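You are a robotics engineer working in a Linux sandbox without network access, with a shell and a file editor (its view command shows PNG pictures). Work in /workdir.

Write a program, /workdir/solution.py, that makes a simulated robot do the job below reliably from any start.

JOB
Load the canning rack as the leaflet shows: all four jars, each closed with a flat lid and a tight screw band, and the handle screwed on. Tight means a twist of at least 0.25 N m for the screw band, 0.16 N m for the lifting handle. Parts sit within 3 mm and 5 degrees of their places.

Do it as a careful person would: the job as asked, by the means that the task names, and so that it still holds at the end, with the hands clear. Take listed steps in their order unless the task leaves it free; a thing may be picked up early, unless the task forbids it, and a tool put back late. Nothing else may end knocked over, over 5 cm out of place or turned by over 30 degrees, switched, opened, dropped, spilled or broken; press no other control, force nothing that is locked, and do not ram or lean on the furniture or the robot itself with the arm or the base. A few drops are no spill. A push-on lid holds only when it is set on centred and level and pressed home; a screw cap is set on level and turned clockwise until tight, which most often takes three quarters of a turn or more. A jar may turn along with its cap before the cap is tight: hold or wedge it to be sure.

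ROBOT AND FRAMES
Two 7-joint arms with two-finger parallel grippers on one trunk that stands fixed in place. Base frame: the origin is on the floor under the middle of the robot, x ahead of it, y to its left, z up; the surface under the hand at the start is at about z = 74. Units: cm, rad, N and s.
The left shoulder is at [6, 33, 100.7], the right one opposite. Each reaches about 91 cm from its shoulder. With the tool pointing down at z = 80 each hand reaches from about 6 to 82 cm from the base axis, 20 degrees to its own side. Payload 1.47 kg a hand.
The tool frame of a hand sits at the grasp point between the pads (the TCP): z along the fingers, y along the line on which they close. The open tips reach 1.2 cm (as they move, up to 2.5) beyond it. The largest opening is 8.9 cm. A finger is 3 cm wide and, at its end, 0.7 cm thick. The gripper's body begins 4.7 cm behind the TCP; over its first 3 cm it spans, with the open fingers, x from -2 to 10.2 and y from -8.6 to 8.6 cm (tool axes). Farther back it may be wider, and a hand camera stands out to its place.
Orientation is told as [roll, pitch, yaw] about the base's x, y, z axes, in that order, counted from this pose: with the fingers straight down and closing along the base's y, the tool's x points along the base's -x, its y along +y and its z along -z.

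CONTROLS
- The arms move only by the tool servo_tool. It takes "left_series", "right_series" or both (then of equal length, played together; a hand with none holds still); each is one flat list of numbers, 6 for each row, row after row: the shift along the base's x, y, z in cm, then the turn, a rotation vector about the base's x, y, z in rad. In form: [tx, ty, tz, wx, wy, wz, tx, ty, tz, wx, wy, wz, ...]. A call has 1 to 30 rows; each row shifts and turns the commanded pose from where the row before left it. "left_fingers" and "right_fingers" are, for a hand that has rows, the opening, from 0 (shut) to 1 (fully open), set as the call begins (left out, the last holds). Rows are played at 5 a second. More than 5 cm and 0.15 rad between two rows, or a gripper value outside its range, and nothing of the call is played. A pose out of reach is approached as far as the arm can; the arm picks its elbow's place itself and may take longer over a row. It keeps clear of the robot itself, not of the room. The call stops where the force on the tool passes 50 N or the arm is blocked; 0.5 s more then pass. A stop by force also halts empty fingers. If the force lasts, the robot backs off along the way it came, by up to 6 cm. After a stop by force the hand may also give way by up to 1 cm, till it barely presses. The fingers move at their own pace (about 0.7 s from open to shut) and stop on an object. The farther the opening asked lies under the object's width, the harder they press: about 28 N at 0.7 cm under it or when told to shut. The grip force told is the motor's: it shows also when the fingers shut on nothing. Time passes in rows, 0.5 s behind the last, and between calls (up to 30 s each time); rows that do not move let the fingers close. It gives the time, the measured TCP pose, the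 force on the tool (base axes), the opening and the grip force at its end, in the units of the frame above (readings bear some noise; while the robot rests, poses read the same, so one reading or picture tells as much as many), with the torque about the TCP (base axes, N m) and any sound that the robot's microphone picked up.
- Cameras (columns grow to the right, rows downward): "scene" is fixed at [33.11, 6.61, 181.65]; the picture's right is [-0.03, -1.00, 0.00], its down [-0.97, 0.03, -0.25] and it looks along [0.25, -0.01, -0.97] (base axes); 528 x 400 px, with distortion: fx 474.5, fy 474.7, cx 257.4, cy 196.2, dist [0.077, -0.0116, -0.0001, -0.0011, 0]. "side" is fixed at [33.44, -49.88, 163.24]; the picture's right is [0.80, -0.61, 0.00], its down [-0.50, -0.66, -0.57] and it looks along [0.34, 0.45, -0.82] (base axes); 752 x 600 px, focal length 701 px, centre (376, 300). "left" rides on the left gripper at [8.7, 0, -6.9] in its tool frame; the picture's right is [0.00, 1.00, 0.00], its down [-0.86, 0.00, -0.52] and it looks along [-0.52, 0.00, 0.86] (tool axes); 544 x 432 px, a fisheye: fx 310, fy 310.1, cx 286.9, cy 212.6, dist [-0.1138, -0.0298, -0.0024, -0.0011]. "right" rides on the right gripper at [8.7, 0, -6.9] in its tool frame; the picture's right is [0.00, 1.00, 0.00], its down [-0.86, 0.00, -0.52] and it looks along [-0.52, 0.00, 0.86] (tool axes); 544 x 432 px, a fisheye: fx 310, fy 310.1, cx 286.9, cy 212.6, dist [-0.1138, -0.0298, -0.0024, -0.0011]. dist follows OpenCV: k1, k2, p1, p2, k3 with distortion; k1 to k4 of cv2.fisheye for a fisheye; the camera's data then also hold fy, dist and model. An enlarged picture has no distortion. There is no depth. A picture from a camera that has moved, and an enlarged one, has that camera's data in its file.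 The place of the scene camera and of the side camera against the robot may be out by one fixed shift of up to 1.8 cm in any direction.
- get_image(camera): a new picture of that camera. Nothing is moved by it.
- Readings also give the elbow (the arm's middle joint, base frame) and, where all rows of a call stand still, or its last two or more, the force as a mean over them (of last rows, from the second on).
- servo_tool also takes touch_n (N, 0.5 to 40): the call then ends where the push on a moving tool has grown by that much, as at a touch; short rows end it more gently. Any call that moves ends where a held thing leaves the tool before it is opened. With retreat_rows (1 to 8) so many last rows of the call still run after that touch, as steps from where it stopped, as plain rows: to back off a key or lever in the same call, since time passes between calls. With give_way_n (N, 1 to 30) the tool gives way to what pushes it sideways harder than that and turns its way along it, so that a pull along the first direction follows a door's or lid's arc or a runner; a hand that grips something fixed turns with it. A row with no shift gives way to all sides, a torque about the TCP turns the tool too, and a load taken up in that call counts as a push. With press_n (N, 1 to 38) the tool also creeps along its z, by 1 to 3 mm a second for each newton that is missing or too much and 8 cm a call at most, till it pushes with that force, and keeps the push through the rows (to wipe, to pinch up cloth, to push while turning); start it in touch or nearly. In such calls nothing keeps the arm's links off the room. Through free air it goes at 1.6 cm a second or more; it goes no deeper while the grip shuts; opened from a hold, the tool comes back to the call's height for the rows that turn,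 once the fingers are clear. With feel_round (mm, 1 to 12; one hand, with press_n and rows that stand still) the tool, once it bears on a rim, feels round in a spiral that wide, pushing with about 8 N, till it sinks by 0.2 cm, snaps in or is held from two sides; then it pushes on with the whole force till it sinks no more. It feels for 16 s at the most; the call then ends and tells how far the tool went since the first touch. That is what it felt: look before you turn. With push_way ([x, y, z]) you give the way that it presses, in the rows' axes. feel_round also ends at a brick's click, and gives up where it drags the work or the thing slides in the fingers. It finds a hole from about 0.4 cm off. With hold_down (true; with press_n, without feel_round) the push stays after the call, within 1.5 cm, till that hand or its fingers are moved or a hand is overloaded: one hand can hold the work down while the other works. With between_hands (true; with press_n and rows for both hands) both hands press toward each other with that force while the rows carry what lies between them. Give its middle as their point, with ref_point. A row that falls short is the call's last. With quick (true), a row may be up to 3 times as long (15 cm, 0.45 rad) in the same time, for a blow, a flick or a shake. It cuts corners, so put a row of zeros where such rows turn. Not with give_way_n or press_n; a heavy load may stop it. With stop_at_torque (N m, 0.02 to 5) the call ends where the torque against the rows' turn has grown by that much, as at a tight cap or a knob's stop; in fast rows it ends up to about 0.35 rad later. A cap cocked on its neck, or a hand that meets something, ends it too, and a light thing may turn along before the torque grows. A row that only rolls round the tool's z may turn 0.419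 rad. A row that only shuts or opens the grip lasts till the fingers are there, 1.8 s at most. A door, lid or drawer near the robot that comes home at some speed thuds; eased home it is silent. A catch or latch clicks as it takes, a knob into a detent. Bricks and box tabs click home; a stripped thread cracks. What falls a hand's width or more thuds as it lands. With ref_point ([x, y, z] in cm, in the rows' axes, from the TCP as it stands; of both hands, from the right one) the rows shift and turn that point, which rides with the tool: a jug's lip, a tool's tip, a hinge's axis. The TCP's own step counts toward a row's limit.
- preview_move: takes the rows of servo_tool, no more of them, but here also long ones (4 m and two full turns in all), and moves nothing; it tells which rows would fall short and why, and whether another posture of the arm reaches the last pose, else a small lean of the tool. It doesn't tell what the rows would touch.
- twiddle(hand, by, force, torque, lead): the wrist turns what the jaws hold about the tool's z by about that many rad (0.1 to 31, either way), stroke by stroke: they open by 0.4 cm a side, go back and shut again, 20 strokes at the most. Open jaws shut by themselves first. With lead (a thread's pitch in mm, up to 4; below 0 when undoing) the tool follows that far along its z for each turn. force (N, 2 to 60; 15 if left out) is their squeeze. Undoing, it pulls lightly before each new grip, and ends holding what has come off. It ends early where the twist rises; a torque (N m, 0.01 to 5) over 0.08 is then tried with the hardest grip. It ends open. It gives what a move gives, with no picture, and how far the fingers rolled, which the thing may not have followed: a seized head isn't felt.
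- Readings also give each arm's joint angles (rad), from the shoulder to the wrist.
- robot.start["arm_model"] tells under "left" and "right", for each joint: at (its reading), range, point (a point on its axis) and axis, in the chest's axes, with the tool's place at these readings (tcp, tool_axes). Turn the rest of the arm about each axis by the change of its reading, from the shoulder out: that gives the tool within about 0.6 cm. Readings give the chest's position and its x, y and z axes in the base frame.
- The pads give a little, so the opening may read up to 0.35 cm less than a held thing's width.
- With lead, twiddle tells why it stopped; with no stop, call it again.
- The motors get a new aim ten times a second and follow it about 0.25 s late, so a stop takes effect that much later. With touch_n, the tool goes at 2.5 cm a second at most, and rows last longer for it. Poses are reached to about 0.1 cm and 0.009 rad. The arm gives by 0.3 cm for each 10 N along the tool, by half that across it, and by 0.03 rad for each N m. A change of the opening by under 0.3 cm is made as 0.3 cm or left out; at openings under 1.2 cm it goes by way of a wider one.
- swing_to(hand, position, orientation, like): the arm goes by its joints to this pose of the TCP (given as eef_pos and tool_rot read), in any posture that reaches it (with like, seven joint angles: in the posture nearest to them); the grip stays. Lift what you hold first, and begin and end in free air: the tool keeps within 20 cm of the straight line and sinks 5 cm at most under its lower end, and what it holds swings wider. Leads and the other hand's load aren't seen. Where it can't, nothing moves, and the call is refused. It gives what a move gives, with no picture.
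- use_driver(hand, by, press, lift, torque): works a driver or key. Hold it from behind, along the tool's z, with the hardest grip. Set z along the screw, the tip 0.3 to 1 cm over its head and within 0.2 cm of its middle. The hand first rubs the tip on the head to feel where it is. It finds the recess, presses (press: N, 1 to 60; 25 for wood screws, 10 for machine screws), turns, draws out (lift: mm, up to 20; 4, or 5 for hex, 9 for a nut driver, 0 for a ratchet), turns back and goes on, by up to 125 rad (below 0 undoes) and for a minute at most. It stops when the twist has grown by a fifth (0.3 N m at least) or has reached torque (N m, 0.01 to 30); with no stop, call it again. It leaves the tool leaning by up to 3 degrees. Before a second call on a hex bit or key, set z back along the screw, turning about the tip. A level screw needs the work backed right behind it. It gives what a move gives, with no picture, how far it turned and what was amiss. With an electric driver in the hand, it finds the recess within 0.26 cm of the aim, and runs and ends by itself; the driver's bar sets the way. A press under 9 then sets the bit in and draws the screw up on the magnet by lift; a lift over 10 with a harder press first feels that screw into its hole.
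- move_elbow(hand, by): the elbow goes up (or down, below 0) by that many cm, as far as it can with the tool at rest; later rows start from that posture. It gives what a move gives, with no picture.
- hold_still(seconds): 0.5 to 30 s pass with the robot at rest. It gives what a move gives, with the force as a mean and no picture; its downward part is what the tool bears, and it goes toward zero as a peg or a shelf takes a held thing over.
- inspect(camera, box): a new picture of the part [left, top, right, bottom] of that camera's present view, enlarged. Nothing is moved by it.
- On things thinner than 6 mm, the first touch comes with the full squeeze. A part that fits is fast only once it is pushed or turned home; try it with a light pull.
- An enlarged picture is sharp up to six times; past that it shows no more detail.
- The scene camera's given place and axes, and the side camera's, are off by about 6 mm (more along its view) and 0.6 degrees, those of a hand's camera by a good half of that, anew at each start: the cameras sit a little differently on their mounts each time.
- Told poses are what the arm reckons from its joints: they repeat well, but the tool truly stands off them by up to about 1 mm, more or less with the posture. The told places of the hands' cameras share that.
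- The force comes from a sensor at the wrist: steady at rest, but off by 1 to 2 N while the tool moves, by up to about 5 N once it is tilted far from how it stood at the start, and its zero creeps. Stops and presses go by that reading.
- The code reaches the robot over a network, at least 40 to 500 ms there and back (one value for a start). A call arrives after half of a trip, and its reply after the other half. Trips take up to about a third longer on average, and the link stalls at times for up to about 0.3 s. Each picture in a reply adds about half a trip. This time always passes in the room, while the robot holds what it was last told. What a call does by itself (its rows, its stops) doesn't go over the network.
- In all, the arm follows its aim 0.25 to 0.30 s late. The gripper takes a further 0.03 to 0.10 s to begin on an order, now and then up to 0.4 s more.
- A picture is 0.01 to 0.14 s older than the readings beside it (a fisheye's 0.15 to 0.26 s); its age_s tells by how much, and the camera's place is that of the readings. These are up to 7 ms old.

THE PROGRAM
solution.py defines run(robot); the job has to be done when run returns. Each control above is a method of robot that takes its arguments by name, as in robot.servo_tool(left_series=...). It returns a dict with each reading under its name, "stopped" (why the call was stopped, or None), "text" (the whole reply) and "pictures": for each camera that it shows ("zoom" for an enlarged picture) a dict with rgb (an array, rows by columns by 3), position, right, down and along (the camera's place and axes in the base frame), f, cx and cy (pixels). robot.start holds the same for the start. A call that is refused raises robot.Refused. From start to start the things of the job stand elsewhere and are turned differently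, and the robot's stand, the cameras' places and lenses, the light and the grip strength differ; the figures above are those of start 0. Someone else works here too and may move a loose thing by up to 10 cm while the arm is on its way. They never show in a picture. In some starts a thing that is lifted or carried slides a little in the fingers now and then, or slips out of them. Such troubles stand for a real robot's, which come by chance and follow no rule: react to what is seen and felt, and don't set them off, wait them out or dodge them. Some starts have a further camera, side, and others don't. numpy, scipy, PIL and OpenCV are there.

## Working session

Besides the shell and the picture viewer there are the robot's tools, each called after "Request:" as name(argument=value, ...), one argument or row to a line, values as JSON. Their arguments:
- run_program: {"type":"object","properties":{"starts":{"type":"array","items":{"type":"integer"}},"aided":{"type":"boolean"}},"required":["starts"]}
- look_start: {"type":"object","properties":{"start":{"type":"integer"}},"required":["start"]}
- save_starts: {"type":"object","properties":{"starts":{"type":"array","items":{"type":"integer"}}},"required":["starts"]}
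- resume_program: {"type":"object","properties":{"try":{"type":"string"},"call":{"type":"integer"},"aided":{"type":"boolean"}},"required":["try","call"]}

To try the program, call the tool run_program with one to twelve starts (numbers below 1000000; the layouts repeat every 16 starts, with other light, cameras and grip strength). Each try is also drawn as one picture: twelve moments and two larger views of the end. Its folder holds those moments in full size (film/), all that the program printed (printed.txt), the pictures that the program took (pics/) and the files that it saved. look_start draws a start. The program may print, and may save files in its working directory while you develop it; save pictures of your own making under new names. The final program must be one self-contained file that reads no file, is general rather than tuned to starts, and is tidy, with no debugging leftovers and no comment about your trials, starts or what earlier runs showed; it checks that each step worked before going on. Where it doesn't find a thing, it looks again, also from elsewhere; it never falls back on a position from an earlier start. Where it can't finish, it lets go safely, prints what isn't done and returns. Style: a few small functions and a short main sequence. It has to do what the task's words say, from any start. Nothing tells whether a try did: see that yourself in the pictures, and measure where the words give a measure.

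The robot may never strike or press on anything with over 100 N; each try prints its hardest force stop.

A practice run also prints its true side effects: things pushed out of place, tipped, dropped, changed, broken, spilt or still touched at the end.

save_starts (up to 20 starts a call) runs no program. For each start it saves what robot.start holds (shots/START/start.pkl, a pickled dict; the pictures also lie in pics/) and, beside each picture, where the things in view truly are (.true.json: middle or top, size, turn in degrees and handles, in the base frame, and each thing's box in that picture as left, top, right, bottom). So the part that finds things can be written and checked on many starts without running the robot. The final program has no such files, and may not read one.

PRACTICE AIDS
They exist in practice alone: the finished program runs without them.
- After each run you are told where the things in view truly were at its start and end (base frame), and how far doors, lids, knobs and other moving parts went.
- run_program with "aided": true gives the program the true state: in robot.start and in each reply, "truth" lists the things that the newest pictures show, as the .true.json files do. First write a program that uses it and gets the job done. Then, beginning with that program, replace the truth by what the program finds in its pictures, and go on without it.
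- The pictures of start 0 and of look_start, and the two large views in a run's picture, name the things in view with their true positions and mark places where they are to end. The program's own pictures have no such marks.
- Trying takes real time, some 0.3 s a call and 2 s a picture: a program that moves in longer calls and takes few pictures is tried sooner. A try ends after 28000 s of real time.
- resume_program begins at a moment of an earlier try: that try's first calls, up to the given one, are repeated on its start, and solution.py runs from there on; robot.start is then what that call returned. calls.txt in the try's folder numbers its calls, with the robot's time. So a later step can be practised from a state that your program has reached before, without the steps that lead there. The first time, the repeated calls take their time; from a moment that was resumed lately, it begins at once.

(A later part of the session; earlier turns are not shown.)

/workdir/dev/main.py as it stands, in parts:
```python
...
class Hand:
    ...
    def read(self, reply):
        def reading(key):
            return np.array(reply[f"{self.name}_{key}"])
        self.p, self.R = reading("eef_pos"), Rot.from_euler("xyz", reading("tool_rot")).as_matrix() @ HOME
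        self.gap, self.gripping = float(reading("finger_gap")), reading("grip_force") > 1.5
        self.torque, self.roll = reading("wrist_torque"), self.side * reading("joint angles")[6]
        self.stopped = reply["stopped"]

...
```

```bash
cd /workdir; sed -n 1,460p dev/main.py
```

```text
"""Load the canning rack: four jars, four flat lids, four screw bands, then the lifting handle."""
from collections import namedtuple

import cv2
import numpy as np
from scipy.ndimage import gaussian_filter1d, map_coordinates, maximum_filter
from scipy.optimize import least_squares
from scipy.spatial import cKDTree
from scipy.spatial.transform import Rotation as Rot

TABLE = 74.0
PEGS = TABLE + 2.0             # the lids lie on the pegs of a wooden stand
PLATE = TABLE + 0.9            # top of the rack's plate
PITCH = 1.245                  # of the holes in that plate
JAR_TOP = PLATE + 6.6          # mouth of a jar that stands in its cup
LEAN = 0.45                    # the fingers lean outward: more reach, and the camera looks down
CAMERA = np.array([8.7, 0.0, -6.9])
MIDDLE = np.array([60.0, 0.0, TABLE])
HOME = np.diag([-1.0, 1.0, -1.0])
UP = np.array([0.0, 0.0, 1.0])
STILL = [0.0] * 6

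# bite: height of the fingertips over the part's underside; wide, shut: finger openings;
# rest: height of its underside on the rack before it is screwed; over: the same just before it is lowered;
# proud: how far above its rest the lowering may end
Part = namedtuple("Part", "name width height bite wide shut rest over proud")
JAR = Part("canning jar", 5.55, 6.6, 2.9, 7.4, 0.0, PLATE, PLATE + 2.8, 0.8)
LID = Part("flat lid", 4.45, 0.4, -0.55, 6.0, 4.0, JAR_TOP - 0.2, JAR_TOP + 1.4, 0.9)
BAND = Part("screw band", 5.3, 1.4, 0.2, 6.8, 0.0, JAR_TOP - 0.5, JAR_TOP + 1.6, 0.4)
HANDLE = Part("lifting handle", 2.95, 13.3, 10.4, 4.8, 0.0, PLATE + 0.45, PLATE + 2.6, 0.7)

# face: radii between which the top has the part's tint; rings: radii of its edges; least: score that counts;
# top, held: circles (see fit_circles) seen from above, and in the fingers; slide: how far it may slip in them
Look = namedtuple("Look", "face rings least top held slide")
LOOKS = {
    JAR: Look((0, 1.6), (1.9,), 0.6, [(1.9, 6.6, 0)], [(1.95, 6.6, 1), (2.05, 5.72, -1)], 0.3),
    LID: Look((1.0, 2.2), (1.87, 2.28), 0.58, [(1.87, 0.4, 0)], [(1.87, 0.4, 0), (2.23, 0.3, 0)], 0.0),
    BAND: Look((2.05, 2.55), (1.92, 2.66), 0.55, [(1.92, 1.4, 0), (2.66, 1.4, 0)],
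               [(1.92, 1.35, 0), (2.7, 1.3, -1), (2.7, 0, 1)], 0.3),
    HANDLE: Look((0, 1.2), (1.4,), 0.62, [(1.4, 13.3, 0)], [(1.9, 0.2, 0), (1.1, 0.4, 1)], 0.0),
}

# a part on its side: height of its axis, distances along that from its middle to its foot and to the grip, width there
Lying = namedtuple("Lying", "axis foot grip width")
LYING = {JAR: Lying(2.6, -3.0, 0.2, 5.55), HANDLE: Lying(1.8, -5.9, 1.7, 1.0)}


class Trouble(Exception):
    """A step did not work."""


# ---------------------------------------------------------------- geometry

def turn(axis, angle):
    return Rot.from_rotvec(np.asarray(axis, float) * angle).as_matrix()


def way(heading):
    return np.array([np.cos(heading), np.sin(heading), 0.0])


def bearing(v):
    return np.arctan2(v[1], v[0])


def apart(a, b):
    return np.hypot(a[0] - b[0], a[1] - b[1])


def at(p, z):
    return np.array([p[0], p[1], z], float)


def line_distance(p, a, b):
    """Distance on the table from the point p to the stretch from a to b."""
    p, stretch = (p - a)[:2], (b - a)[:2]
    return apart(p, stretch * np.clip(p @ stretch / max(stretch @ stretch, 1e-9), 0, 1))


def attitude(heading, lean):
    """Tool axes with the camera toward the heading and the fingers leaning that way."""
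    return turn(UP, heading) @ turn([0, 1, 0], -lean) @ np.diag([1.0, -1.0, -1.0])


def rows_through(poses, step):
    """Rows for servo_tool that lead from the first pose through the others and come to rest."""
    rows = []
    for (p0, R0), (p1, R1) in zip(poses, poses[1:]):
        row = np.r_[p1 - p0, Rot.from_matrix(R1 @ R0.T).as_rotvec()]
        count = int(np.ceil(max(np.linalg.norm(row[:3]) / step, np.linalg.norm(row[3:]) / 0.14, 1e-6)))
        rows += [row / count] * count
    return rows + [STILL]


def grasp_pose(part, base, heading, lean=LEAN):
    """Tool pose that puts the low corners of the fingertips beside an upright part."""
    tip = np.interp(part.width, [3, 4.5, 5.4, 7], [2.45, 2.33, 2.2, 1.85])
    ahead = 1.5 * np.cos(lean) - tip * np.sin(lean) - 0.4
    z = max(base[2] + part.bite, TABLE) + tip * np.cos(lean) + 1.5 * np.sin(lean)
    return at(base, z) + ahead * way(heading), attitude(heading, lean)


def lying_poses(part, middle, heading, outward):
    """Tool poses on a lying part: first the one from which it can be stood up, then far-reaching ones."""
    along = heading if np.cos(heading - outward) > 0 else heading + np.pi
    near = middle - 1.5 * way(along) * (part is HANDLE)
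    grips = [(middle + LYING[part].grip * way(heading), attitude(heading, -LEAN))]
    grips += [(near, turn(way(outward - np.pi / 2), lean) @ attitude(along, 0)) for lean in (0.0, 0.15, 0.3)]
    grips += [(near, attitude(along, lean)) for lean in (0.5, 0.8)]
    poses = []
    for point, R in grips:
        tips = -2.45 * R[2, 2] + 1.5 * abs(R[2, 0]) + 2.2 * abs(R[2, 1])
        poses.append((point + R[:, 2] * (tips - 1.45) / R[2, 2], R))
    return poses


# ---------------------------------------------------------------- seeing

class View:
    """A picture and its camera, put right by the small shift and turn of the camera's mount."""

    def __init__(self, picture, mount=STILL):
        axes = np.array([picture["right"], picture["down"], picture["along"]], float)
        self.picture = picture
        self.position = picture["position"] + np.array(mount[:3]) @ axes
        self.axes = Rot.from_rotvec(mount[3:]).as_matrix().T @ axes

    def project(self, points):
        lens = self.picture
        x, y, z = np.moveaxis((points - self.position) @ self.axes.T, -1, 0)
        k, off = lens.get("dist", [0] * 5), np.hypot(x, y) + 1e-9
        if lens.get("model") == "fisheye":
            angle = np.arctan2(off, z)
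            scale = angle * np.polyval([*k[3::-1], 1], np.minimum(angle, 1.2) ** 2) / off
            u, v = x * scale, y * scale
        else:
            u, v = x / z, y / z
            r2 = np.minimum(u * u + v * v, 2)
            scale = np.polyval([k[4], k[1], k[0], 1], r2)
            u, v = (u * scale + 2 * k[2] * u * v + k[3] * (r2 + 2 * u * u),
                    v * scale + 2 * k[3] * u * v + k[2] * (r2 + 2 * v * v))
        return np.stack([lens["f"] * u + lens["cx"], lens.get("fy", lens["f"]) * v + lens["cy"]], -1)

    def colours(self, points):
        """The colours seen at a two-dimensional array of points, scaled so that the table is a middle grey."""
        rgb = self.picture["rgb"]
        sample = rgb[::8, ::8].reshape(-1, 3)
        grey = np.median(sample[sample.min(-1) > 0.5 * np.percentile(sample, 70)], axis=0)
        seen = cv2.remap(rgb, np.float32(self.project(points)), None, cv2.INTER_CUBIC, borderValue=grey.tolist())
        return np.float32(seen * (128 / grey))

    def light(self, points):
        return np.log(self.colours(points).mean(-1) + 10)


def level_grid(centre, half, step):
    """Points of a level square round the centre, rows along x and columns along y."""
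    count = round(half / step)
    i, j = np.mgrid[-count:count + 1, -count:count + 1] * step
    return centre + np.stack([i, j, 0 * i], -1)


def peaks(score, grid, spacing, least):
    """Places of the local maxima of a score over a grid, the best first."""
    tops = (score == maximum_filter(score, spacing)) & (score > least)
    tops[[0, -1]] = tops[:, [0, -1]] = False
    i, j = np.nonzero(tops)
    places, values, step = grid[i, j], score[i, j], grid[1, 0, 0] - grid[0, 0, 0]
    for axis, (di, dj) in enumerate(np.eye(2, dtype=int)):
        before, after = score[i - di, j - dj], score[i + di, j + dj]
        places[:, axis] += step * (after - before) / (2 * (2 * values - before - after) + 1e-9)
    return places[np.argsort(-values)]


def ring_mean(image, inner, outer, step):
    """For each pixel, the mean of the image between two distances from it."""
    distance = np.linalg.norm(level_grid(np.zeros(3), outer, step), axis=-1)
    ring = np.float32((distance >= inner) & (distance <= outer))
    return cv2.filter2D(np.float32(image), -1, ring / ring.sum(), borderType=cv2.BORDER_CONSTANT)


def roundness(colours, radius):
    """For each pixel, how well the edges at that many pixels from it run round it (-1 to 1)."""
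    image = cv2.GaussianBlur(np.sqrt(colours), (0, 0), 1.0)
    slope = sum(unit * part for unit, part in zip((1, 1j), np.gradient(image, axis=(0, 1))))
    field = (slope ** 2).sum(-1) / ((abs(slope) ** 2).sum(-1) + 0.02)
    i, j = np.mgrid[-int(radius) - 2:int(radius) + 3, -int(radius) - 2:int(radius) + 3]
    ring = np.maximum(1.2 - abs(np.hypot(i, j) - radius), 0)
    kernel = ring * np.exp(2j * np.arctan2(j, i)) / ring.sum()
    return sum(cv2.filter2D(np.float32(f(field)), -1, f(kernel), borderType=cv2.BORDER_CONSTANT)
               for f in (np.real, np.imag))


def tint(colours, part):
    """Where a picture has the colour of that kind of part: jam red, gold, steel grey or black."""
    red, green, blue = np.moveaxis(colours, -1, 0)
    if part is JAR:
        return red - green > 0.38 * (red + 10)
    if part is BAND:
        return (green - blue > 0.34 * (green + 10)) & (red > green)
    if part is LID:
        return (red - blue < 0.2 * (red + 10)) & (green > 30)
    return (colours.max(-1) < 45) & (red - blue < 10)


def spots(view, part, centre, half, least, step=0.1):
    """Undersides of the upright parts of one kind that rest at the centre's height, the clearest first."""
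    grid = level_grid(centre + part.height * UP, half + 3, step)
    colours = view.colours(grid)
    share = ring_mean(tint(colours, part), *LOOKS[part].face, step)
    edges = np.mean([roundness(colours, radius / step) for radius in LOOKS[part].rings], axis=0)
    return list(peaks(edges + np.minimum(share - 0.85, 0), grid, round(4 / step), least) - part.height * UP)


def fit_circles(view, circles, base, slide=0.0):
    """Refine a part's place by its circles; returns the place and how clear the circles are there.

    A circle is a radius, a height and the half that is seen: the near one (1), the far one (-1) or both (0).
    """
    facing = bearing(view.position - base)
    rims = np.array([[*way(angle + facing), *(radius * way(angle + facing) + height * UP)]
                     for radius, height, half in circles
                     for angle in np.arange(0, 2 * np.pi, 0.1 / radius) if half * np.cos(angle) >= 0])
    normals, offsets, place, stiff = rims[:, :3], rims[:, 3:], np.array(base, float), 0.3 / (slide + 1e-6)
    for width in (0.16, 0.12, 0.1, 0.08, 0.08, 0.08, 0.08, 0.08):
        span = np.linspace(-2.5, 2.5, 21) * width
        profiles = np.sqrt(view.colours(place + offsets[:, None] + span[:, None] * normals[:, None]))
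        energy = (np.gradient(profiles, span, axis=1) ** 2).sum(-1) * np.exp(-(span / width) ** 2 / 2)
        weight = np.sqrt(energy.mean(1) / (energy.mean(1) + 10))
        misses = 1.3 * (energy @ span) / (energy.sum(1) + 1e-6)
        rays = place + offsets - view.position
        effect = np.c_[normals[:, :2], -(rays * normals).sum(1) / rays[:, 2]]
        place += np.linalg.lstsq(np.r_[effect * weight[:, None], [stiff * UP]],
                                 np.r_[misses * weight, stiff * (base[2] - place[2])], rcond=None)[0]
    return place, weight.mean()


def held_place(view, part, guess):
    """Where the underside of the part in the fingers is; it may have slid along them."""
    look, along = LOOKS[part], way(bearing(view.position - guess))
    fits = [fit_circles(view, look.held, guess + shift * along, look.slide) for shift in np.linspace(-0.75, 0.75, 7)]
    return max(fits, key=lambda fit: fit[1] - 0.03 * apart(fit[0], guess))[0]


def lid_level(view, place):
    """The height of a loose lid: on its peg if the stand's wood shows round it, else on the table."""
    ring = np.array([[radius * way(angle) for angle in np.arange(0, 6.2, 0.1)] for radius in (2.8, 3.1, 3.4)])
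    return PEGS if tint(view.colours(at(place, PEGS - 1) + ring), LID).mean() < 0.62 else TABLE


def lying_handles(view, centre, half):
    """Dark knobs with a straight, bright rod on them, the clearest first: each handle's middle and heading."""
    grid = level_grid(at(centre, TABLE + 1.6), half, 0.15)
    dark = np.clip((75 - view.colours(grid).max(-1)) / 30, 0, 1)
    blobs = ring_mean(dark, 0, 1.7, 0.15) - 2 * ring_mean(dark, 2.5, 3.2, 0.15)
    headings = np.arange(0, 2 * np.pi, 0.02)
    fan = np.multiply.outer(np.exp(1j * headings), np.linspace(2.6, 8.4, 20)[:, None] + 1j * np.linspace(-1.6, 1.6, 33))
    strips = np.stack([fan.real, fan.imag, 0 * fan.real], -1).reshape(len(fan), -1, 3)
    found = []
    for knob in peaks(cv2.GaussianBlur(blobs, (0, 0), 1.5), grid, 21, 0.48):
        light = view.light(knob + strips).reshape(fan.shape)
        middle, left, right = light[..., 11:22], light[..., :1], light[..., -1:]
        contrast = (abs(middle - (left + right) / 2) - abs(left - right) / 2).mean(-1) * (middle.mean(-1) > 3.8)
        rod = np.percentile(contrast, 30, axis=1)
        edges = abs(np.median(np.gradient(light, axis=2), axis=1))
        sharp = gaussian_filter1d(np.sqrt(edges[:, 9:16].mean(1) * edges[:, 17:24].mean(1)), 2, mode="wrap")
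        if rod.max() > 0.1:
            heading = headings[np.argmax(sharp * (np.cos(headings - headings[rod.argmax()]) > 0.98))]
            found.append((knob + 5.9 * way(heading), heading + np.pi))
    return found


def lying_jars(view, centre, half):
    """Jam-red patches, each matched with the outline of a lying jar: its middle and the heading of its mouth."""
    grid = level_grid(at(centre, TABLE + 3.2), half, 0.15)
    red, green, blue = np.moveaxis(view.colours(grid), -1, 0)
    jam = np.clip(8 * (red - green - abs(green - blue)) / (red + 10) - 0.5, 0, 1)
    jam = cv2.morphologyEx(jam, cv2.MORPH_CLOSE, np.ones((5, 5)))
    headings = np.arange(0, 2 * np.pi, 0.1)
    turned = np.multiply.outer(np.exp(-1j * headings), level_grid(np.zeros(3), 4, 0.15) @ [1, 1j, 0])
    outlines = abs(turned.imag) < np.interp(turned.real, [-2.9, -2.8, 1.6, 2.1, 2.6, 2.7], [0, 2.5, 2.5, 1.8, 1.8, 0])
    found = []
    for middle in peaks(cv2.GaussianBlur(jam, (0, 0), 11), grid, 31, 0.55):
        patch = cv2.getRectSubPix(jam, (67, 67), tuple((middle - grid[0, 0])[1::-1] / 0.15))
        scores = [cv2.matchTemplate(patch, outline, cv2.TM_CCOEFF_NORMED).max() for outline in np.float32(outlines)]
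        found.append((middle, headings[np.argmax(scores)]))
    return found


def clutter(view):
    """Points of the table at which the picture shows the edge of something."""
    grid = level_grid(MIDDLE, 62, 0.4)
    return grid[np.hypot(*np.gradient(cv2.GaussianBlur(view.light(grid), (0, 0), 1))) > 0.04][:, :2]


def rack_outline(view):
    """The middle of the rack's round plate, or None."""
    grid = level_grid(at(MIDDLE, PLATE), 50, 0.25)
    return next(iter(peaks(roundness(view.colours(grid), 10.15 / 0.25), grid, 41, 0.46)), None)


def hole_grid(view, guess, trust=0.0):
    """Match the rack's grid of holes: its middle and turn, the holes' steps in the grid and their places."""
    grid = level_grid(at(guess, PLATE), 21, 0.06)
    hole = cv2.GaussianBlur(np.float32(np.hypot(*np.mgrid[-8:9, -8:9]) > 3.7), (0, 0), 0.9)
    holes = peaks(np.pad(cv2.matchTemplate(view.light(grid), hole, cv2.TM_CCOEFF_NORMED), 8), grid, 9, 0.85)
    z = holes @ [1, 1j, 0]
    pitches = PITCH * np.outer(np.linspace(0.92, 1.08, 13), np.exp(1j * np.arange(0, np.pi / 2, 0.01)))
    turned = z / pitches.reshape(-1, 1)
    waves = np.array([np.exp(2j * np.pi * f(turned)).sum(-1) for f in (np.real, np.imag)])
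    best = np.argmax(abs(waves).sum(0))
    steps = turned[best] - np.angle(waves[:, best]) @ [1, 1j] / (2 * np.pi)
    good = abs(steps - np.round(steps)) < 0.2
    if good.sum() < 15:
        return None
    steps, z = np.round(steps[good]), z[good]
    pitch = np.vdot(steps - steps.mean(), z - z.mean()) / (len(z) * steps.var())
    # the middle is the node that has the plate's edge round it and no holes on it or beyond that edge
    nodes = np.round(np.median(steps.real) + 1j * np.median(steps.imag)) + [1, 1j] @ np.mgrid[-7:8, -7:8].reshape(2, -1)
    middles = z.mean() + pitch * (nodes - steps.mean())
    pixels = [(f(middles) - grid[0, 0, k]) / 0.12 for k, f in enumerate((np.real, np.imag))]
    score = map_coordinates(roundness(view.colours(grid[::2, ::2]), 8.15 * abs(pitch) / 0.12), pixels, order=1)
    score -= 0.05 * (abs(abs(steps - nodes[:, None]) - 4) > 3.4).sum(-1)
    score += trust * (abs(middles - complex(*guess[:2])) < 0.5)
    second, node = np.argsort(score)[-2:]
    if score[node] < score[second] + 0.08:
        return None
    return np.array([middles[node].real, middles[node].imag, PLATE]), np.angle(pitch), steps - nodes[node], holes[good]


def camera_mount(pictures, guess):
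    """Work out how a hand's camera sits on its mount from views of the rack's holes; None if they don't agree."""
    grids = [hole_grid(View(picture), guess) for picture in pictures]
    if any(grid is None or apart(grid[0], grids[0][0]) > 2.5 for grid in grids):
        return None
    middle, yaw = grids[0][:2]
    # unknowns: the rack's place and turn, the mount, and the arm's own small error in each picture
    spread = np.r_[9, 9, 1, 0.25, 0.25, 0.4, [0.004] * 3, ([0.05] * 3 + [0.0015] * 3) * len(pictures)]

    def misfit(scaled):
        errors, x = [scaled], scaled * spread
        for picture, (_, own_yaw, steps, holes), sag in zip(pictures, grids, x[9:].reshape(-1, 6)):
            z = PITCH * steps * np.exp(1j * (yaw + x[2] + np.pi / 2 * np.round((own_yaw - yaw) * 2 / np.pi)))
            model = middle + np.c_[x[0] + z.real, x[1] + z.imag, 0 * z.real]
            pixels = View(picture, x[3:9] + sag).project(model) - View(picture).project(holes)
            errors.append(np.arcsinh(pixels.ravel() / 0.3))
        return np.concatenate(errors)
    return (least_squares(misfit, 0 * spread).x * spread)[3:9]


# ---------------------------------------------------------------- one arm

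class Hand:
    def __init__(self, robot, name):
        self.robot, self.name = robot, name
        self.side = 1 if name == "left" else -1
        self.shoulder = np.add(robot.start["chest position"], robot.start["arm_model"][name]["point"][1])
        self.mount = np.zeros(6)
        self.parked = False
        self.read(robot.start)

    def read(self, reply):
        def reading(key):
            return np.array(reply[f"{self.name}_{key}"])
        self.p, self.R = reading("eef_pos"), Rot.from_euler("xyz", reading("tool_rot")).as_matrix() @ HOME
        self.gap, self.gripping = float(reading("finger_gap")), reading("grip_force") > 1.5
        self.torque, self.roll = reading("wrist_torque"), self.side * reading("joint angles")[6]
        self.stopped = reply["stopped"]

    def point(self, hold):
        """Base coordinates of a point given in the tool frame."""
        return self.p + self.R @ hold

    def outward(self, p):
        return bearing(np.subtract(p[:2], self.shoulder[:2]))

    def reaches(self, p, R):
        """True if the wrist stays short of the stretched arm's length."""
        arm = p - 24.7 * R[:, 2] - self.shoulder
        along = arm @ R[:, 2]
        return np.hypot(along, np.linalg.norm(arm - along * R[:, 2]) - 7.6) < 64.2

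    def lean_for(self, part, *bases):
        """The least lean at which the hand can grip the part at all these places, or None."""
        for lean in (LEAN, 0.55, 0.65, 0.8):
            poses = [grasp_pose(part, base, self.outward(base), lean) for base in bases]
            if all(self.reaches(p + rise * UP, R) for p, R in poses for rise in (0, 4)):
                return lean
        return None

    def swivel(self, part, base):
        """How far to either side of outward the hand can turn with the part there in its fingers."""
        for half in 1.4, 1.2, 1.0, 0.8, 0.6:
            if all(self.reaches(*grasp_pose(part, base + UP, self.outward(base) + end)) for end in (half, -half)):
                return half
        return 0.45

    def play(self, rows, gap=None, **how):
        """Run rows; True if nothing stopped them."""
        if gap is not None:
            how[self.name + "_fingers"] = min(float(gap) / 8.9, 1.0)
        for first in range(0, len(rows), 30):
            how[self.name + "_series"] = np.ravel(rows[first:first + 30]).astype(float).tolist()
            self.read(self.robot.servo_tool(**how))
            if self.stopped:
                break
        return not self.stopped

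    def move(self, *poses, step=4.0, **how):
        """Go through the poses, and on from the nearest one if the arm falls behind; True if nothing stopped it."""
        for _ in range(3):
            if not self.play(rows_through([(self.p, self.R), *poses], step), **how):
                return False
            distances = [np.linalg.norm(p - self.p) for p, _ in poses]
            if distances[-1] < 1:
                break
            poses = poses[np.argmin(distances):]
        return True

    def swing(self, p, R):
        """Go to a pose in a posture whose wrist is not wound up."""
        roll = (bearing(R[:, 0]) - self.outward(p) + np.pi) % (2 * np.pi) - np.pi
        like = np.array([-self.side * self.outward(p), 0.1, 0.0, 1.9, 0.0, 1.0, self.side * roll])
        self.read(self.robot.swing_to(hand=self.name, position=p.tolist(), like=like.tolist(),
                                      orientation=Rot.from_matrix(R @ HOME).as_euler("xyz").tolist()))

    def lower(self, depth):
        """Go down gently, till a touch."""
        self.play([[0, 0, -0.2, 0, 0, 0]] * int(np.ceil(max(depth, 0.2) / 0.2)), touch_n=3)

    def press(self, rows, force, **how):
        return self.play(rows, press_n=force, push_way=[0, 0, -1], **how)

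    def close_on(self, above, p, R, shut):
        """Come down to a pose and shut the fingers; True if nothing was in the way."""
        self.move((at(p, above), R))
        return self.move((p, R), step=0.5, touch_n=8) and self.play([STILL], gap=shut)

    def holds(self, width, slack=0.4):
        return self.gripping and width - 0.4 < self.gap < width + slack

    def let_go(self, width):
        self.play([STILL] * 3 + [[0, 0, 1.5, 0, 0, 0]] * 2, gap=max(width + 1.3, self.gap + 0.8 * self.gripping))

    def look(self):
        return View(self.robot.get_image(camera=self.name)["pictures"][self.name], self.mount)


# ---------------------------------------------------------------- the job

class Job:
    def __init__(self, robot):
        self.robot = robot
        self.hands = Hand(robot, "left"), Hand(robot, "right")
        self.floor = TABLE + 13.5          # height at which an empty hand clears everything
        self.rack, self.yaw, self.clutter = None, 0.0, None
        self.loose = {part: [] for part in LOOKS}
        self.fitted = {part: [] for part in LOOKS}

    # ---- getting about
```

```bash
cd /workdir; sed -n 460,900p dev/main.py
```

```text
    # ---- getting about

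    def nearest_hand(self, p):
        return min(self.hands, key=lambda hand: apart(hand.shoulder, p))

    def place_of(self, part, cup):
        offset = 0 if part is HANDLE else 6.63 * way(self.yaw + np.pi / 4 + cup * np.pi / 2)
        return at(self.rack + offset, part.rest)

    def jars(self):
        return self.loose[JAR] + [self.place_of(JAR, cup) for cup in self.fitted[JAR]]

    def in_the_open(self, p):
        within = p[0] > 24 and abs(p[1]) < 60 and apart(p, self.nearest_hand(p).shoulder) < 93
        return within and apart(p, self.rack) > 11.5

    def park(self, hand):
        if hand.parked:
            return
        if hand.p[2] < TABLE + 22:
            back = hand.p - 6 * way(hand.outward(hand.p)) * (apart(hand.p, hand.shoulder) > 50)
            hand.move((at(hand.p, max(hand.p[2], self.floor)), hand.R), (at(back, TABLE + 25), hand.R))
        hand.swing(np.array([42.0, 48.0 * hand.side, TABLE + 32]), attitude(0.3 * hand.side, LEAN))
        hand.parked = True

    def make_room(self, hand):
        self.park(self.hands[hand is self.hands[0]])
        hand.parked = False

    def travel(self, hand, p, R, gap):
        """Take the empty hand to a pose, over everything on the table."""
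        self.make_room(hand)
        if not hand.move((at(hand.p, max(hand.p[2], self.floor)), hand.R), (p, R), gap=gap):
            raise Trouble(f"the {hand.name} hand's way was blocked")

    def look_down(self, hand, point, gap, heading=None, lean=LEAN, rise=0.0):
        """A view from straight above the point."""
        R = attitude(hand.outward(point) if heading is None else heading, lean)
        self.travel(hand, at(point - R @ CAMERA, self.floor + rise), R, gap)
        return hand.look()

    # ---- finding things

    def outlooks(self):
        """Ever new views of the table: from the fixed cameras, then from the hands, and all that once more."""
        for _ in range(2):
            for camera in [name for name in ("scene", "side") if name in self.robot.start["pictures"]]:
                for hand in self.hands:
                    self.park(hand)
                view = View(self.robot.get_image(camera=camera)["pictures"][camera])
                rack = rack_outline(view)
                if rack is not None and self.rack is not None and apart(rack, self.rack) < 4:
                    view.position += self.rack - rack
                if camera == "scene":
                    self.clutter = cKDTree(clutter(view))
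                yield view
            for point in [62, -20], [62, 20], [56, 44], [56, -44], [42, -10]:
                yield self.look_down(self.nearest_hand(point), at(point, TABLE), 8.9, 0.0, 0.55, 17)

    def calibrate(self, hand):
        """Learn how the hand's camera sits from three views of the rack; True if that worked."""
        out = hand.outward(self.rack)
        point = self.rack - max(apart(self.rack, hand.shoulder) - 68, 3) * way(out)
        pictures = [self.look_down(hand, point + 4 * offset * way(out + np.pi / 2), 8.9, out + offset, rise=1).picture
                    for offset in (-0.9, 0.0, 0.9)]
        mount = camera_mount(pictures, self.rack)
        if mount is not None:
            hand.mount = mount
        return mount is not None and self.find_rack(View(pictures[1], mount))

    def survey(self):
        """Find the rack, set up both hands' cameras on it and find the loose parts."""
        for view in self.outlooks():
            self.rack = rack_outline(view)
            if self.rack is not None and all(self.calibrate(hand) for hand in self.hands):
                break
        else:
            raise Trouble("the rack was not found")
        for part in JAR, LID, BAND:
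            self.loose[part] = self.search(part, self.outlooks())

    def upright(self, view, part, centre, half):
        """Rough places of the parts of one kind that the view shows standing in the open."""
        places = spots(view, part, at(centre, PEGS if part is LID else TABLE), half, LOOKS[part].least, 0.15)
        return [p for p in places if self.in_the_open(p)]

    def fallen(self, view, part, centre, half):
        """Middle and heading of the handles that lie, or of the jars that stand neither in the open nor in a cup."""
        if part is JAR:
            known = self.upright(view, JAR, centre, half) + self.jars()
            return [jar for jar in lying_jars(view, centre, half) if all(apart(jar[0], p) > 3.5 for p in known)]
        return [rod for rod in lying_handles(view, centre, half) if self.in_the_open(rod[0])] if part is HANDLE else []

    def search(self, part, views):
        """Rough places of further loose parts of one kind, from the first of the views that shows any."""
        for view in views:
            places = [p for p, _ in self.fallen(view, part, MIDDLE, 62)] + self.upright(view, part, MIDDLE, 60)
            places = [p for p in places if all(apart(p, known) > 3 for known in self.loose[part])]
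            if places:
                return places[:4]
        raise Trouble(f"no {part.name} was found")

    def find_rack(self, view, trust=0.0):
        grid = hole_grid(view, self.rack, trust)
        if grid is not None:
            self.rack = grid[0]
            self.yaw += (grid[1] - self.yaw + np.pi / 4) % (np.pi / 2) - np.pi / 4
        return grid is not None

    def find(self, view, part, guess):
        """The exact place of a part that is on the rack at the guess, or on the table near it; or None."""
        if self.in_the_open(guess):
            others = [p for p in self.loose[part] if apart(p, guess) > 0]
            places = [p for p in spots(view, part, guess, 12, LOOKS[part].least)
                      if self.in_the_open(p) and all(apart(p, other) > 2.5 for other in others)]
            places = [at(p, lid_level(view, p)) if part is LID else p for p in places]
        else:
            places = [p for p in spots(view, part, guess, 3, 0.42) if apart(p, guess) < 2.5]
        if not places:
            return None
        return fit_circles(view, LOOKS[part].top, min(places, key=lambda p: apart(p, guess)))[0]

    def find_on_rack(self, hand, part, cup, heading=None, lean=LEAN):
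        """Look at a part's place on the rack, from higher up if need be; returns where the part is, or None."""
        for rise in 0, 5:
            view = self.look_down(hand, self.place_of(part, cup), part.wide, heading, lean, rise)
            if self.find_rack(view) or rise:
                seen = self.find(view, part, self.place_of(part, cup))
                if seen is not None:
                    return seen
        return None

    def free_spot(self, start, giver, taker, reach=74):
        """A clear place on the table within that reach of both hands."""
        grid = np.mgrid[36:77:2.0, -44:45:2.0].reshape(2, -1).T

        def distance(p):
            return np.linalg.norm(grid - p[:2], axis=1)
        room = [self.clutter.query(grid)[0] + 2, distance(self.rack) - 11]
        room += [distance(p) - 1 for things in self.loose.values() for p in things]
        strain = [9 - np.min(room, axis=0), distance(taker.shoulder) - reach,
                  distance(giver.shoulder) - reach, 52 - distance(giver.shoulder)]
        return at(grid[np.argmin(distance(start) + 30 * np.maximum(strain, 0).sum(axis=0))], TABLE)

    # ---- picking and placing upright parts

    def heading_for(self, hand, part, base, lean):
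        """The heading near outward that keeps the fingers off the neighbours."""
        others = [(p, kind.width / 2) for kind, things in self.loose.items() for p in things
                  if p is not base and p[2] + kind.height > base[2] + part.bite]

        def merit(offset):
            p, R = grasp_pose(part, base, hand.outward(base) + offset, lean)
            fingers = [p + side * R[:, 1] * (part.wide / 2 + 0.6) for side in (1, -1)]
            room = min([apart(finger, q) - radius for finger in fingers for q, radius in others] + [3.0])
            return room - 0.3 * abs(offset) - 9 * (not hand.reaches(p + 2 * UP, R))
        return hand.outward(base) + max(np.arange(-0.75, 0.8, 0.25), key=merit)

    def grip(self, hand, part, base, heading, lean=LEAN):
        """Close on an upright part that was just looked at; True if it is held."""
        p, R = grasp_pose(part, base, heading, lean)
        if hand.close_on(base[2] + part.height + 3.6, p, R, part.shut) and hand.holds(part.width):
            return True
        hand.let_go(part.width)
        return False

    def pick(self, hand, part, base, lean):
        """Take a loose part, or correct its place in the list; returns its underside in the tool frame, or None."""
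        heading = self.heading_for(hand, part, base, lean)
        seen = self.find(self.look_down(hand, base, part.wide, heading, lean), part, base)
        self.loose[part] = [p for p in self.loose[part] if p is not base]
        if seen is not None:
            if apart(seen, base) < 2.5 and self.grip(hand, part, seen, heading, lean):
                return hand.R.T @ (seen - hand.p) * [1, 0, 1]
            self.loose[part].append(seen)
        return None

    def carry(self, hand, part, hold, goal, R):
        """Bring the held part's underside to the goal, as low as the jars on the way allow."""
        start = hand.point(hold)
        clear = len(self.jars()) + (part is JAR) == 4 and all(line_distance(p, start, goal) > 7.5 for p in self.jars())
        z = max(TABLE + 3.7 if clear else JAR_TOP + 1.6, goal[2], start[2] + 1)
        lift = hand.p + (z - start[2]) * UP
        hand.move((lift, hand.R), (at(goal, z) - R @ hold, R), (goal - R @ hold, R), step=3.0)
        return not hand.stopped and hand.holds(part.width)

    def set_down(self, hand, part, hold, lean, taker):
        """Put the held part on a free place from which the taker can fetch it."""
        spot = self.free_spot(hand.p, hand, taker)
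        self.carry(hand, part, hold, spot + 1.5 * UP, attitude(hand.outward(spot), lean))
        if hand.holds(part.width):
            hand.lower(hand.point(hold)[2] - TABLE + 0.7)
        self.loose[part].append(at(hand.point(hold), TABLE))
        hand.let_go(part.width)

    def seat(self, hand, part, cup, hold, lean):
        """Line the held part up with its place by sight and lower it; True if it went home."""
        heading, under = hand.outward(self.place_of(part, cup)), {LID: JAR, BAND: LID}.get(part)
        R, aside = attitude(heading, lean), -5.8 * way(heading) * bool(under)
        for _ in range(4):
            expected = self.place_of(part, cup)
            if not self.carry(hand, part, hold, at(expected, part.over) + aside, R):
                break
            view = hand.look()
            self.find_rack(view, 0.2)
            goal = self.find(view, under, self.place_of(under, cup)) if under else self.place_of(part, cup)
            if goal is None or apart(goal, expected) > 2:
                continue
            hold[:] = hand.R.T @ (held_place(view, part, hand.point(hold)) - hand.p)
            hand.move((at(goal, part.over) - R @ hold, R), step=2.0)
            hand.lower(part.over - part.rest + 0.5)
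            if hand.point(hold)[2] > part.rest + part.proud and part is not LID:
                hand.press([STILL] * 5, 6, feel_round=3)
            if hand.point(hold)[2] < part.rest + part.proud:
                return True
        return False

    def centre_lid(self, cup):
        """Pinch a lid that lies askew on its jar, from two sides in turn, till it is on the middle."""
        hand = self.nearest_hand(self.place_of(LID, cup))
        for side in (1, -1) * 3:
            base = self.place_of(LID, cup)
            heading = hand.outward(base) + side * min(hand.swivel(LID, base), 0.8)
            self.travel(hand, at(base, self.floor), attitude(heading, LEAN), 8.0)
            if self.grip(hand, LID, base, heading):
                hand.let_go(LID.width)
            seen = self.find_on_rack(hand, LID, cup)
            if seen is None or apart(seen, self.place_of(LID, cup)) < 0.3:
                return seen
        raise Trouble("a flat lid lies askew on its jar")

    def place(self, hand, part, cup, hold, lean):
        """Put the held part on the rack and look at it there; True if it sits as it should."""
        if not self.seat(hand, part, cup, hold, lean) and hand.holds(part.width):
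            self.set_down(hand, part, hold, lean, hand)
            self.find_rack(self.look_down(hand, self.place_of(part, cup), part.wide, lean=lean))
            return False
        hand.let_go(part.width)
        seen = self.find_on_rack(hand, part, cup, lean=lean)
        if part is LID and seen is not None and apart(seen, self.place_of(part, cup)) > 0.3:
            seen = self.centre_lid(cup)
        if seen is not None and apart(seen, self.place_of(part, cup)) < 0.5:
            return True
        if seen is not None and part is not JAR:
            self.loose[part].append(seen)
        return False

    def install(self, part, cup):
        """Fetch one part, by way of the other hand if need be, and put it in its place."""
        views = self.outlooks()
        for _ in range(14):
            if len(self.jars()) < 4 or not self.loose[part]:
                self.loose[part] += [self.stand(part, views)] if part in LYING else self.search(part, views)
            goal = self.place_of(part, cup)
            base = min(self.loose[part], key=lambda p: apart(p, goal))
            able = [hand for hand in self.hands if hand.lean_for(part, base, goal)]
            hand = min(able, key=lambda h: max(apart(h.shoulder, base), apart(h.shoulder, goal)),
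                       default=self.nearest_hand(base))
            lean = hand.lean_for(part, base, goal if able else base) or 0.95
            hold = self.pick(hand, part, base, lean)
            if hold is not None and not able:
                self.set_down(hand, part, hold, lean, self.nearest_hand(goal))
            elif hold is not None and self.place(hand, part, cup, hold, lean):
                self.fitted[part].append(cup)
                return
        raise Trouble(f"a {part.name} could not be put in its place")

    # ---- the lying handle, and jars that have fallen

    def stand(self, part, views):
        """Find a further part and work on it till it stands in the open; returns where it stands."""
        places = []
        for _ in range(14):
            places = places or self.search(part, views)
            place = at(places.pop(0), TABLE)
            view = self.look_down(self.nearest_hand(place), place, 8.9, rise=4)
            standing = self.find(view, part, place) if self.in_the_open(place) else None
            if standing is not None and apart(standing, place) < 1:
                return standing
            fallen = self.fallen(view, part, place, 18)
            if fallen:
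                places = [self.lift(part, *fallen[0])]
            elif standing is not None:
                places.insert(0, standing)
        raise Trouble(f"a {part.name} could not be stood up")

    def lift(self, part, middle, heading):
        """Stand a lying part up, or first lay it in a better place; returns its new place."""
        hand, lying, from_rack = self.nearest_hand(middle), LYING[part], apart(middle, self.rack)
        middle = at(middle, TABLE + lying.axis + 2.1 * (from_rack < 11))
        poses = lying_poses(part, middle, heading, hand.outward(middle))
        able = [hand.reaches(p, R) and hand.reaches(p + 10 * UP, R) for p, R in poses[:-1]] + [True]
        able[0] &= apart(middle + 10 * way(heading), self.rack) > 16 and from_rack > 16
        p, R = poses[able.index(True)]
        self.make_room(hand)
        hand.swing(at(p - 3 * way(hand.outward(p)), TABLE + 22), R)
        hand.move((at(p, TABLE + 16), R), gap=lying.width + 2.2)
        if hand.close_on(p[2] + 6, p, R, 0.0) and hand.holds(lying.width, slack=1.4):
            if not (able[0] and hand.holds(lying.width)):
                self.lay_across(hand, part, heading)
            elif (spot := self.stand_up(hand, part, middle + lying.foot * way(heading))) is not None:
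                return spot
        place = hand.p
        hand.let_go(lying.width + 0.7)
        self.park(hand)
        return place

    def lay_across(self, hand, part, heading):
        """Lay the held part on a free place nearby, across the line to the shoulder."""
        p, R, spot = hand.p, hand.R, self.free_spot(hand.p, hand, hand, 57)
        z = p[2] + (9 if part is JAR or line_distance(self.rack, p, spot) < 18 else 4)
        across = turn(UP, (hand.outward(spot) - heading) % np.pi - np.pi / 2) @ R
        if hand.move((at(p, z), R), (at(spot, z), across), (at(spot, p[2] + 1), across), step=3.0):
            hand.lower(5.0)

    def stand_up(self, hand, part, foot):
        """Turn the held part upright and leave it on a free place; returns that place, or None if it was lost."""
        spot = self.free_spot(hand.p, hand, self.nearest_hand(self.rack))
        hold, out = hand.R.T @ (foot + 0.1 * UP - hand.p), hand.outward(spot)
        ahead, upright = hand.outward(hand.p), attitude(out, np.pi / 2 - LEAN + 0.03)
        near = at(hand.shoulder + 50 * way(ahead), TABLE + 15)
        hand.move((hand.p + 9 * UP, hand.R), (near, hand.R), (near, attitude(ahead + hand.roll / 2, -LEAN)),
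                  (near, attitude(ahead, -LEAN)), *[(spot + z * UP - upright @ hold, upright) for z in (10, 2.5)],
                  step=3.0)
        if not hand.holds(LYING[part].width):
            return None
        hand.lower(4.0)
        hand.play([STILL], gap=part.width + 2.6)
        back = hand.p - 7 * way(out) + 2 * UP
        hand.move((back, upright), (at(back, TABLE + 20), attitude(out, LEAN)), step=2.0)
        return spot

    # ---- screwing

    def regrip(self, hand, part, cup, offset):
        """Grip a part on its thread, turned back from outward by the offset; returns where it is."""
        for _ in range(3):
            heading = hand.outward(self.place_of(part, cup)) + offset
            seen = self.find_on_rack(hand, part, cup, heading)
            if seen is not None and self.grip(hand, part, at(seen, part.rest - 0.55), heading):
                return seen
        raise Trouble(f"the {part.name} could not be gripped on its thread")

    def run_down(self, hand, part, cup, turns, limit):
        """Screw a part on in strokes as long as the reach allows, by that many turns or till it resists."""
        while turns > 0:
            half = hand.swivel(part, self.place_of(part, cup))
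            self.regrip(hand, part, cup, half)
            count, start = int(np.ceil(2 * half / 0.14)), hand.roll
            free = hand.press([STILL] * 2 + [[0, 0, 0, 0, 0, -2 * half / count]] * count, 9,
                              give_way_n=2, stop_at_torque=limit)
            # the zero of the torque wanders over a long stroke, so only an early stop counts
            turns = turns - abs(hand.roll - start) / (2 * np.pi) if free or abs(hand.roll - start) > 0.8 else 0
            hand.let_go(part.width)

    def twist(self, hand, part, cup, aim, tilt):
        """Twist a part home in small steps, up to the aim; returns the highest twist felt.

        A jar would spin in its cup, so it is tipped by the tilt, which wedges it there, and set straight afterwards.
        """
        base = self.place_of(part, cup)
        across = way(hand.outward(base) + np.pi / 2)
        toward = across if across @ (base - self.rack) > 0 else -across
        hinge = np.cross(UP, toward)
        # the zero of the torque depends on the tool's attitude
        tipped = turn(hinge, tilt) @ attitude(hand.outward(base) + 0.1, LEAN)
        self.travel(hand, at(base, self.floor + 2), tipped, part.wide)
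        hand.play([STILL] * 3)
        zero, twists = hand.torque, [0.0]
        pivot = at(self.regrip(hand, part, cup, 0.25), PLATE + 1.0) + 2.65 * toward
        hand.press([STILL] * 3 + [np.r_[0, 0, 0, hinge * tilt / 7]] * 7, 9, ref_point=(pivot - hand.p).tolist())
        while len(twists) < 9 and max(twists) < aim and not hand.stopped:
            more = 0.005 * (0 < tilt < 0.33)
            tilt += 2 * more
            axis = turn(hinge, tilt) @ UP
            row = np.r_[more * np.cross(hinge, hand.p - pivot), more * hinge - 0.035 * axis]
            hand.press([row, row, STILL, STILL], 9)
            twists.append((hand.torque - zero) @ axis)
        hand.press([np.r_[0, 0, 0, -hinge * tilt / 6]] * 6 + [STILL] * 2, 5, ref_point=(pivot - hand.p).tolist())
        hand.let_go(part.width)
        return max(twists)

    def tighten(self, part, cup, turns, tight, tilt=0.0):
        """Screw a part on till it bears more than the twist that counts as tight, and see that it sits straight."""
        hand = self.nearest_hand(self.place_of(part, cup))
        for margin in np.linspace(0.07, 0.02, 8):
            self.run_down(hand, part, cup, turns, tight)
            if self.twist(hand, part, cup, tight + 0.11, tilt) > tight + margin:
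                seen = self.find_on_rack(hand, part, cup)
                if seen is not None and apart(seen, self.place_of(part, cup)) < 0.5:
                    return
        raise Trouble(f"the {part.name} did not end tight and straight")

    def withdraw(self, hand):
        """Set down whatever the hand still holds and take it away."""
        if hand.gripping:
            hand.lower(hand.p[2] - TABLE - 3)
            hand.let_go(hand.gap)
        self.park(hand)


def load_rack(job):
    job.survey()
    jars = np.mean(job.loose[JAR], axis=0)
    cups = sorted(range(4), key=lambda cup: -apart(job.place_of(JAR, cup), jars))
    for part in JAR, LID:
        for cup in cups:
            job.install(part, cup)
    for cup in cups:
        job.install(BAND, cup)
        job.tighten(BAND, cup, turns=1.35, tight=0.25, tilt=0.28)
    job.floor = TABLE + 19
    job.install(HANDLE, 0)
    job.tighten(HANDLE, 0, turns=6, tight=0.16)


def run(robot):
    job = Job(robot)
    try:
        load_rack(job)
    except (Trouble, robot.Refused) as trouble:
        counts = {part.name: (1 if part is HANDLE else 4) - len(cups) for part, cups in job.fitted.items()}
        missing = ", ".join(f"{count} x {name}" for name, count in counts.items() if count)
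        print(f"Not done: {trouble}. Not yet on the rack: {missing or 'nothing'}.")
    for hand in job.hands:
        try:
            job.withdraw(hand)
        except robot.Refused as refusal:
            print(f"The {hand.name} hand could not be parked: {refusal}")
```

```bash
cd /workdir; cat dev/wrap.py; cat dev/summ.py; cat dev/main.py dev/wrap.py > solution.py; python3 -c "import ast;ast.parse(open('solution.py').read())"
```

```text
# ================= development wrapper
import pickle, traceback
np.set_printoptions(precision=2, suppress=True, linewidth=200)
LOG = open('trace.txt', 'w')
class Spy:
    def __init__(s, robot):
        s.r = robot; s.start = dict(robot.start); s.Refused = robot.Refused; s.n = 0; s.log = []; s.state = dict(robot.start); s.truth = None
    def __getattr__(s, name):
        def f(**k):
            r = getattr(s.r, name)(**k); s.n += 1; s.state.update(r)
            h = k.get('hand') or ('left' if 'left_series' in k else 'right')
            if name != 'get_image':
                g = lambda x: np.array(r[h + '_' + x])
                print('      .', s.n, name[:5], h[0], [a for a in k if a not in ('left_series', 'right_series', 'push_way', 'hand', 'position', 'like', 'orientation')], g('eef_pos'), g('tool_rot'), 'F', g('ft_force'), 'T', g('wrist_torque'), g('finger_gap'), g('grip_force'), (r['stopped'] or '')[:60], file=LOG)
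            for line in r['text'].split('\n'):
                if any(x in line for x in ('reach', 'heard', 'sound', 'thud', 'click', 'crack', 'left the tool', 'blocked', 'passed', 'joint limit')):
                    print('   !!', s.n, name, line[:200], file=LOG)
            for p in r.get('pictures', {}).values():
                s.truth = r.get('truth')
                q = dict(p, truth=s.truth, n=s.n, cam=k.get('camera'), rgb=cv2.imencode('.png', p['rgb'])[1], mount=[h.mount for h in s.job.hands if h.name == k.get('camera')], rack=s.job.rack)
                s.log.append(q); print('      pic', len(s.log) - 1, s.n, k.get('camera'), file=LOG)
            return r
        return f
SPY = [None]
def short(a):
    if isinstance(a, Part): return a.name.split()[-1].upper()
    if isinstance(a, Hand): return a.name
    if isinstance(a, (View, Job)) or hasattr(a, '__next__'): return ''
    if isinstance(a, (list, tuple)): return '[' + ' '.join(short(x) for x in a) + ']'
    if isinstance(a, float): return f'{a:.3f}'
    return str(a)
def error(name, a, r):
    T = SPY[0].truth
    if not T or r is None: return ''
    if name in ('find', 'held_place'):
        part = [x for x in a if isinstance(x, Part)][0]
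        c = [np.array(t['centre']) - UP * part.height / 2 for t in T if t['name'] == part.name]
        return 'err ' + str(min((r - x for x in c), key=np.linalg.norm)) if c else 'err none'
    if name == 'find_rack':
        c = [t for t in T if t['name'] == 'canning rack']
        return 'err %s %.1f' % ((a[0].rack - c[0]['centre'])[:2], (np.degrees(a[0].yaw) - c[0]['yaw'] + 45) % 90 - 45) if c else ''
    return ''
def traced(f, name):
    def g(*a, **k):
        if name in ('install', 'tighten', 'stand', 'lift', 'set_down'): print('>>', SPY[0].n, name, *map(short, a), file=LOG)
        r = f(*a, **k); print('  =', SPY[0].n, name, *map(short, a), '->', short(r), error(name, a, r), file=LOG); LOG.flush(); return r
    return g
for name in 'calibrate search find_rack find pick seat place twist lift stand_up stand lay_across install tighten set_down grip free_spot centre_lid'.split():
    setattr(Job, name, traced(getattr(Job, name), name))
held_place = traced(held_place, 'held_place')
def session(robot, body):
    spy = SPY[0] = Spy(robot); job = spy.job = Job(spy)
    try:
        body(job); print('DONE', spy.n); print('DONE', file=LOG)
    except Exception as e:
        print('FAILED', spy.n, repr(e)[:200]); print('FAILED', traceback.format_exc(), file=LOG)
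    try:
        [job.withdraw(h) for h in job.hands]; r = spy.get_image(camera='scene')
        for t in r.get('truth') or []: print('END', t, file=LOG)
    finally:
        pickle.dump(spy.log, open('log.pkl', 'wb')); LOG.close()
def run(robot): session(robot, load_rack)
import sys,glob,re,ast,numpy as np
for d in sorted(glob.glob(f'runs/{sys.argv[1]}_*'),key=lambda d:int(d.split('start')[1])):
    T=open(d+'/trace.txt').read(); L=T.split('\n')
    tw=[re.search(r'-> (\S+)',l).group(1)[1:4] for l in L if re.match(r'  = \d+ twist',l)]
    ev=[]
    last=''
    for l in L:
        if l.startswith('>>'):
            w=l.split()
            if w[2]=='install': last=w[3][0]+w[4]
            if w[2] in('set_down','lift'): ev.append(w[2][:4]+':'+last)
        if '!!' in l:
            k=[x for x in ('left the tool','reach','thud','click','crack','blocked','passed','joint limit','heard') if x in l]
            ev.append(f"{k[0].split()[0].upper() if k else '?'}@{l.split()[1]}:{last}")
        if 'feel_round' in l: ev.append('feel:'+last)
        if re.match(r'  = \d+ (grip|place|calibrate).*False',l) or re.match(r'  = \d+ find .*-> None',l): ev.append('no'+l.split()[2]+'@'+l.split()[1]+':'+last)
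    E=[ast.literal_eval(l[4:]) for l in L if l.startswith('END')]
    s=''
    if E:
        g=lambda n:[t for t in E if t['name']==n]
        rk=g('canning rack')[0]; c=np.array(rk['centre'][:2]); y=np.radians(rk['yaw'])
        cups=[c+6.63*np.array([np.cos(y+np.pi/4+k*np.pi/2),np.sin(y+np.pi/4+k*np.pi/2)]) for k in range(4)]
        for n,z,pl in (('canning jar',78.2,cups),('flat lid',81.5,cups),('screw band',81.2,cups),('lifting handle',81.6,[c])):
            ts=g(n); e=max([min(np.linalg.norm(np.array(t['centre'][:2])-q) for q in pl) for t in ts]+[0]); dz=max([abs(t['centre'][2]-z) for t in ts]+[0]); ti=max([t['tilt'] for t in ts]+[0])
            s+=f" {len(ts)}:{e:.2f}"+(f" dz{dz:.1f}" if dz>.05 else '')+(f" t{ti}" if ti else '')
    print(d[5:],'DONE' if '\nDONE' in T else 'FAILED',s,'|',*tw,'|',*ev)
```

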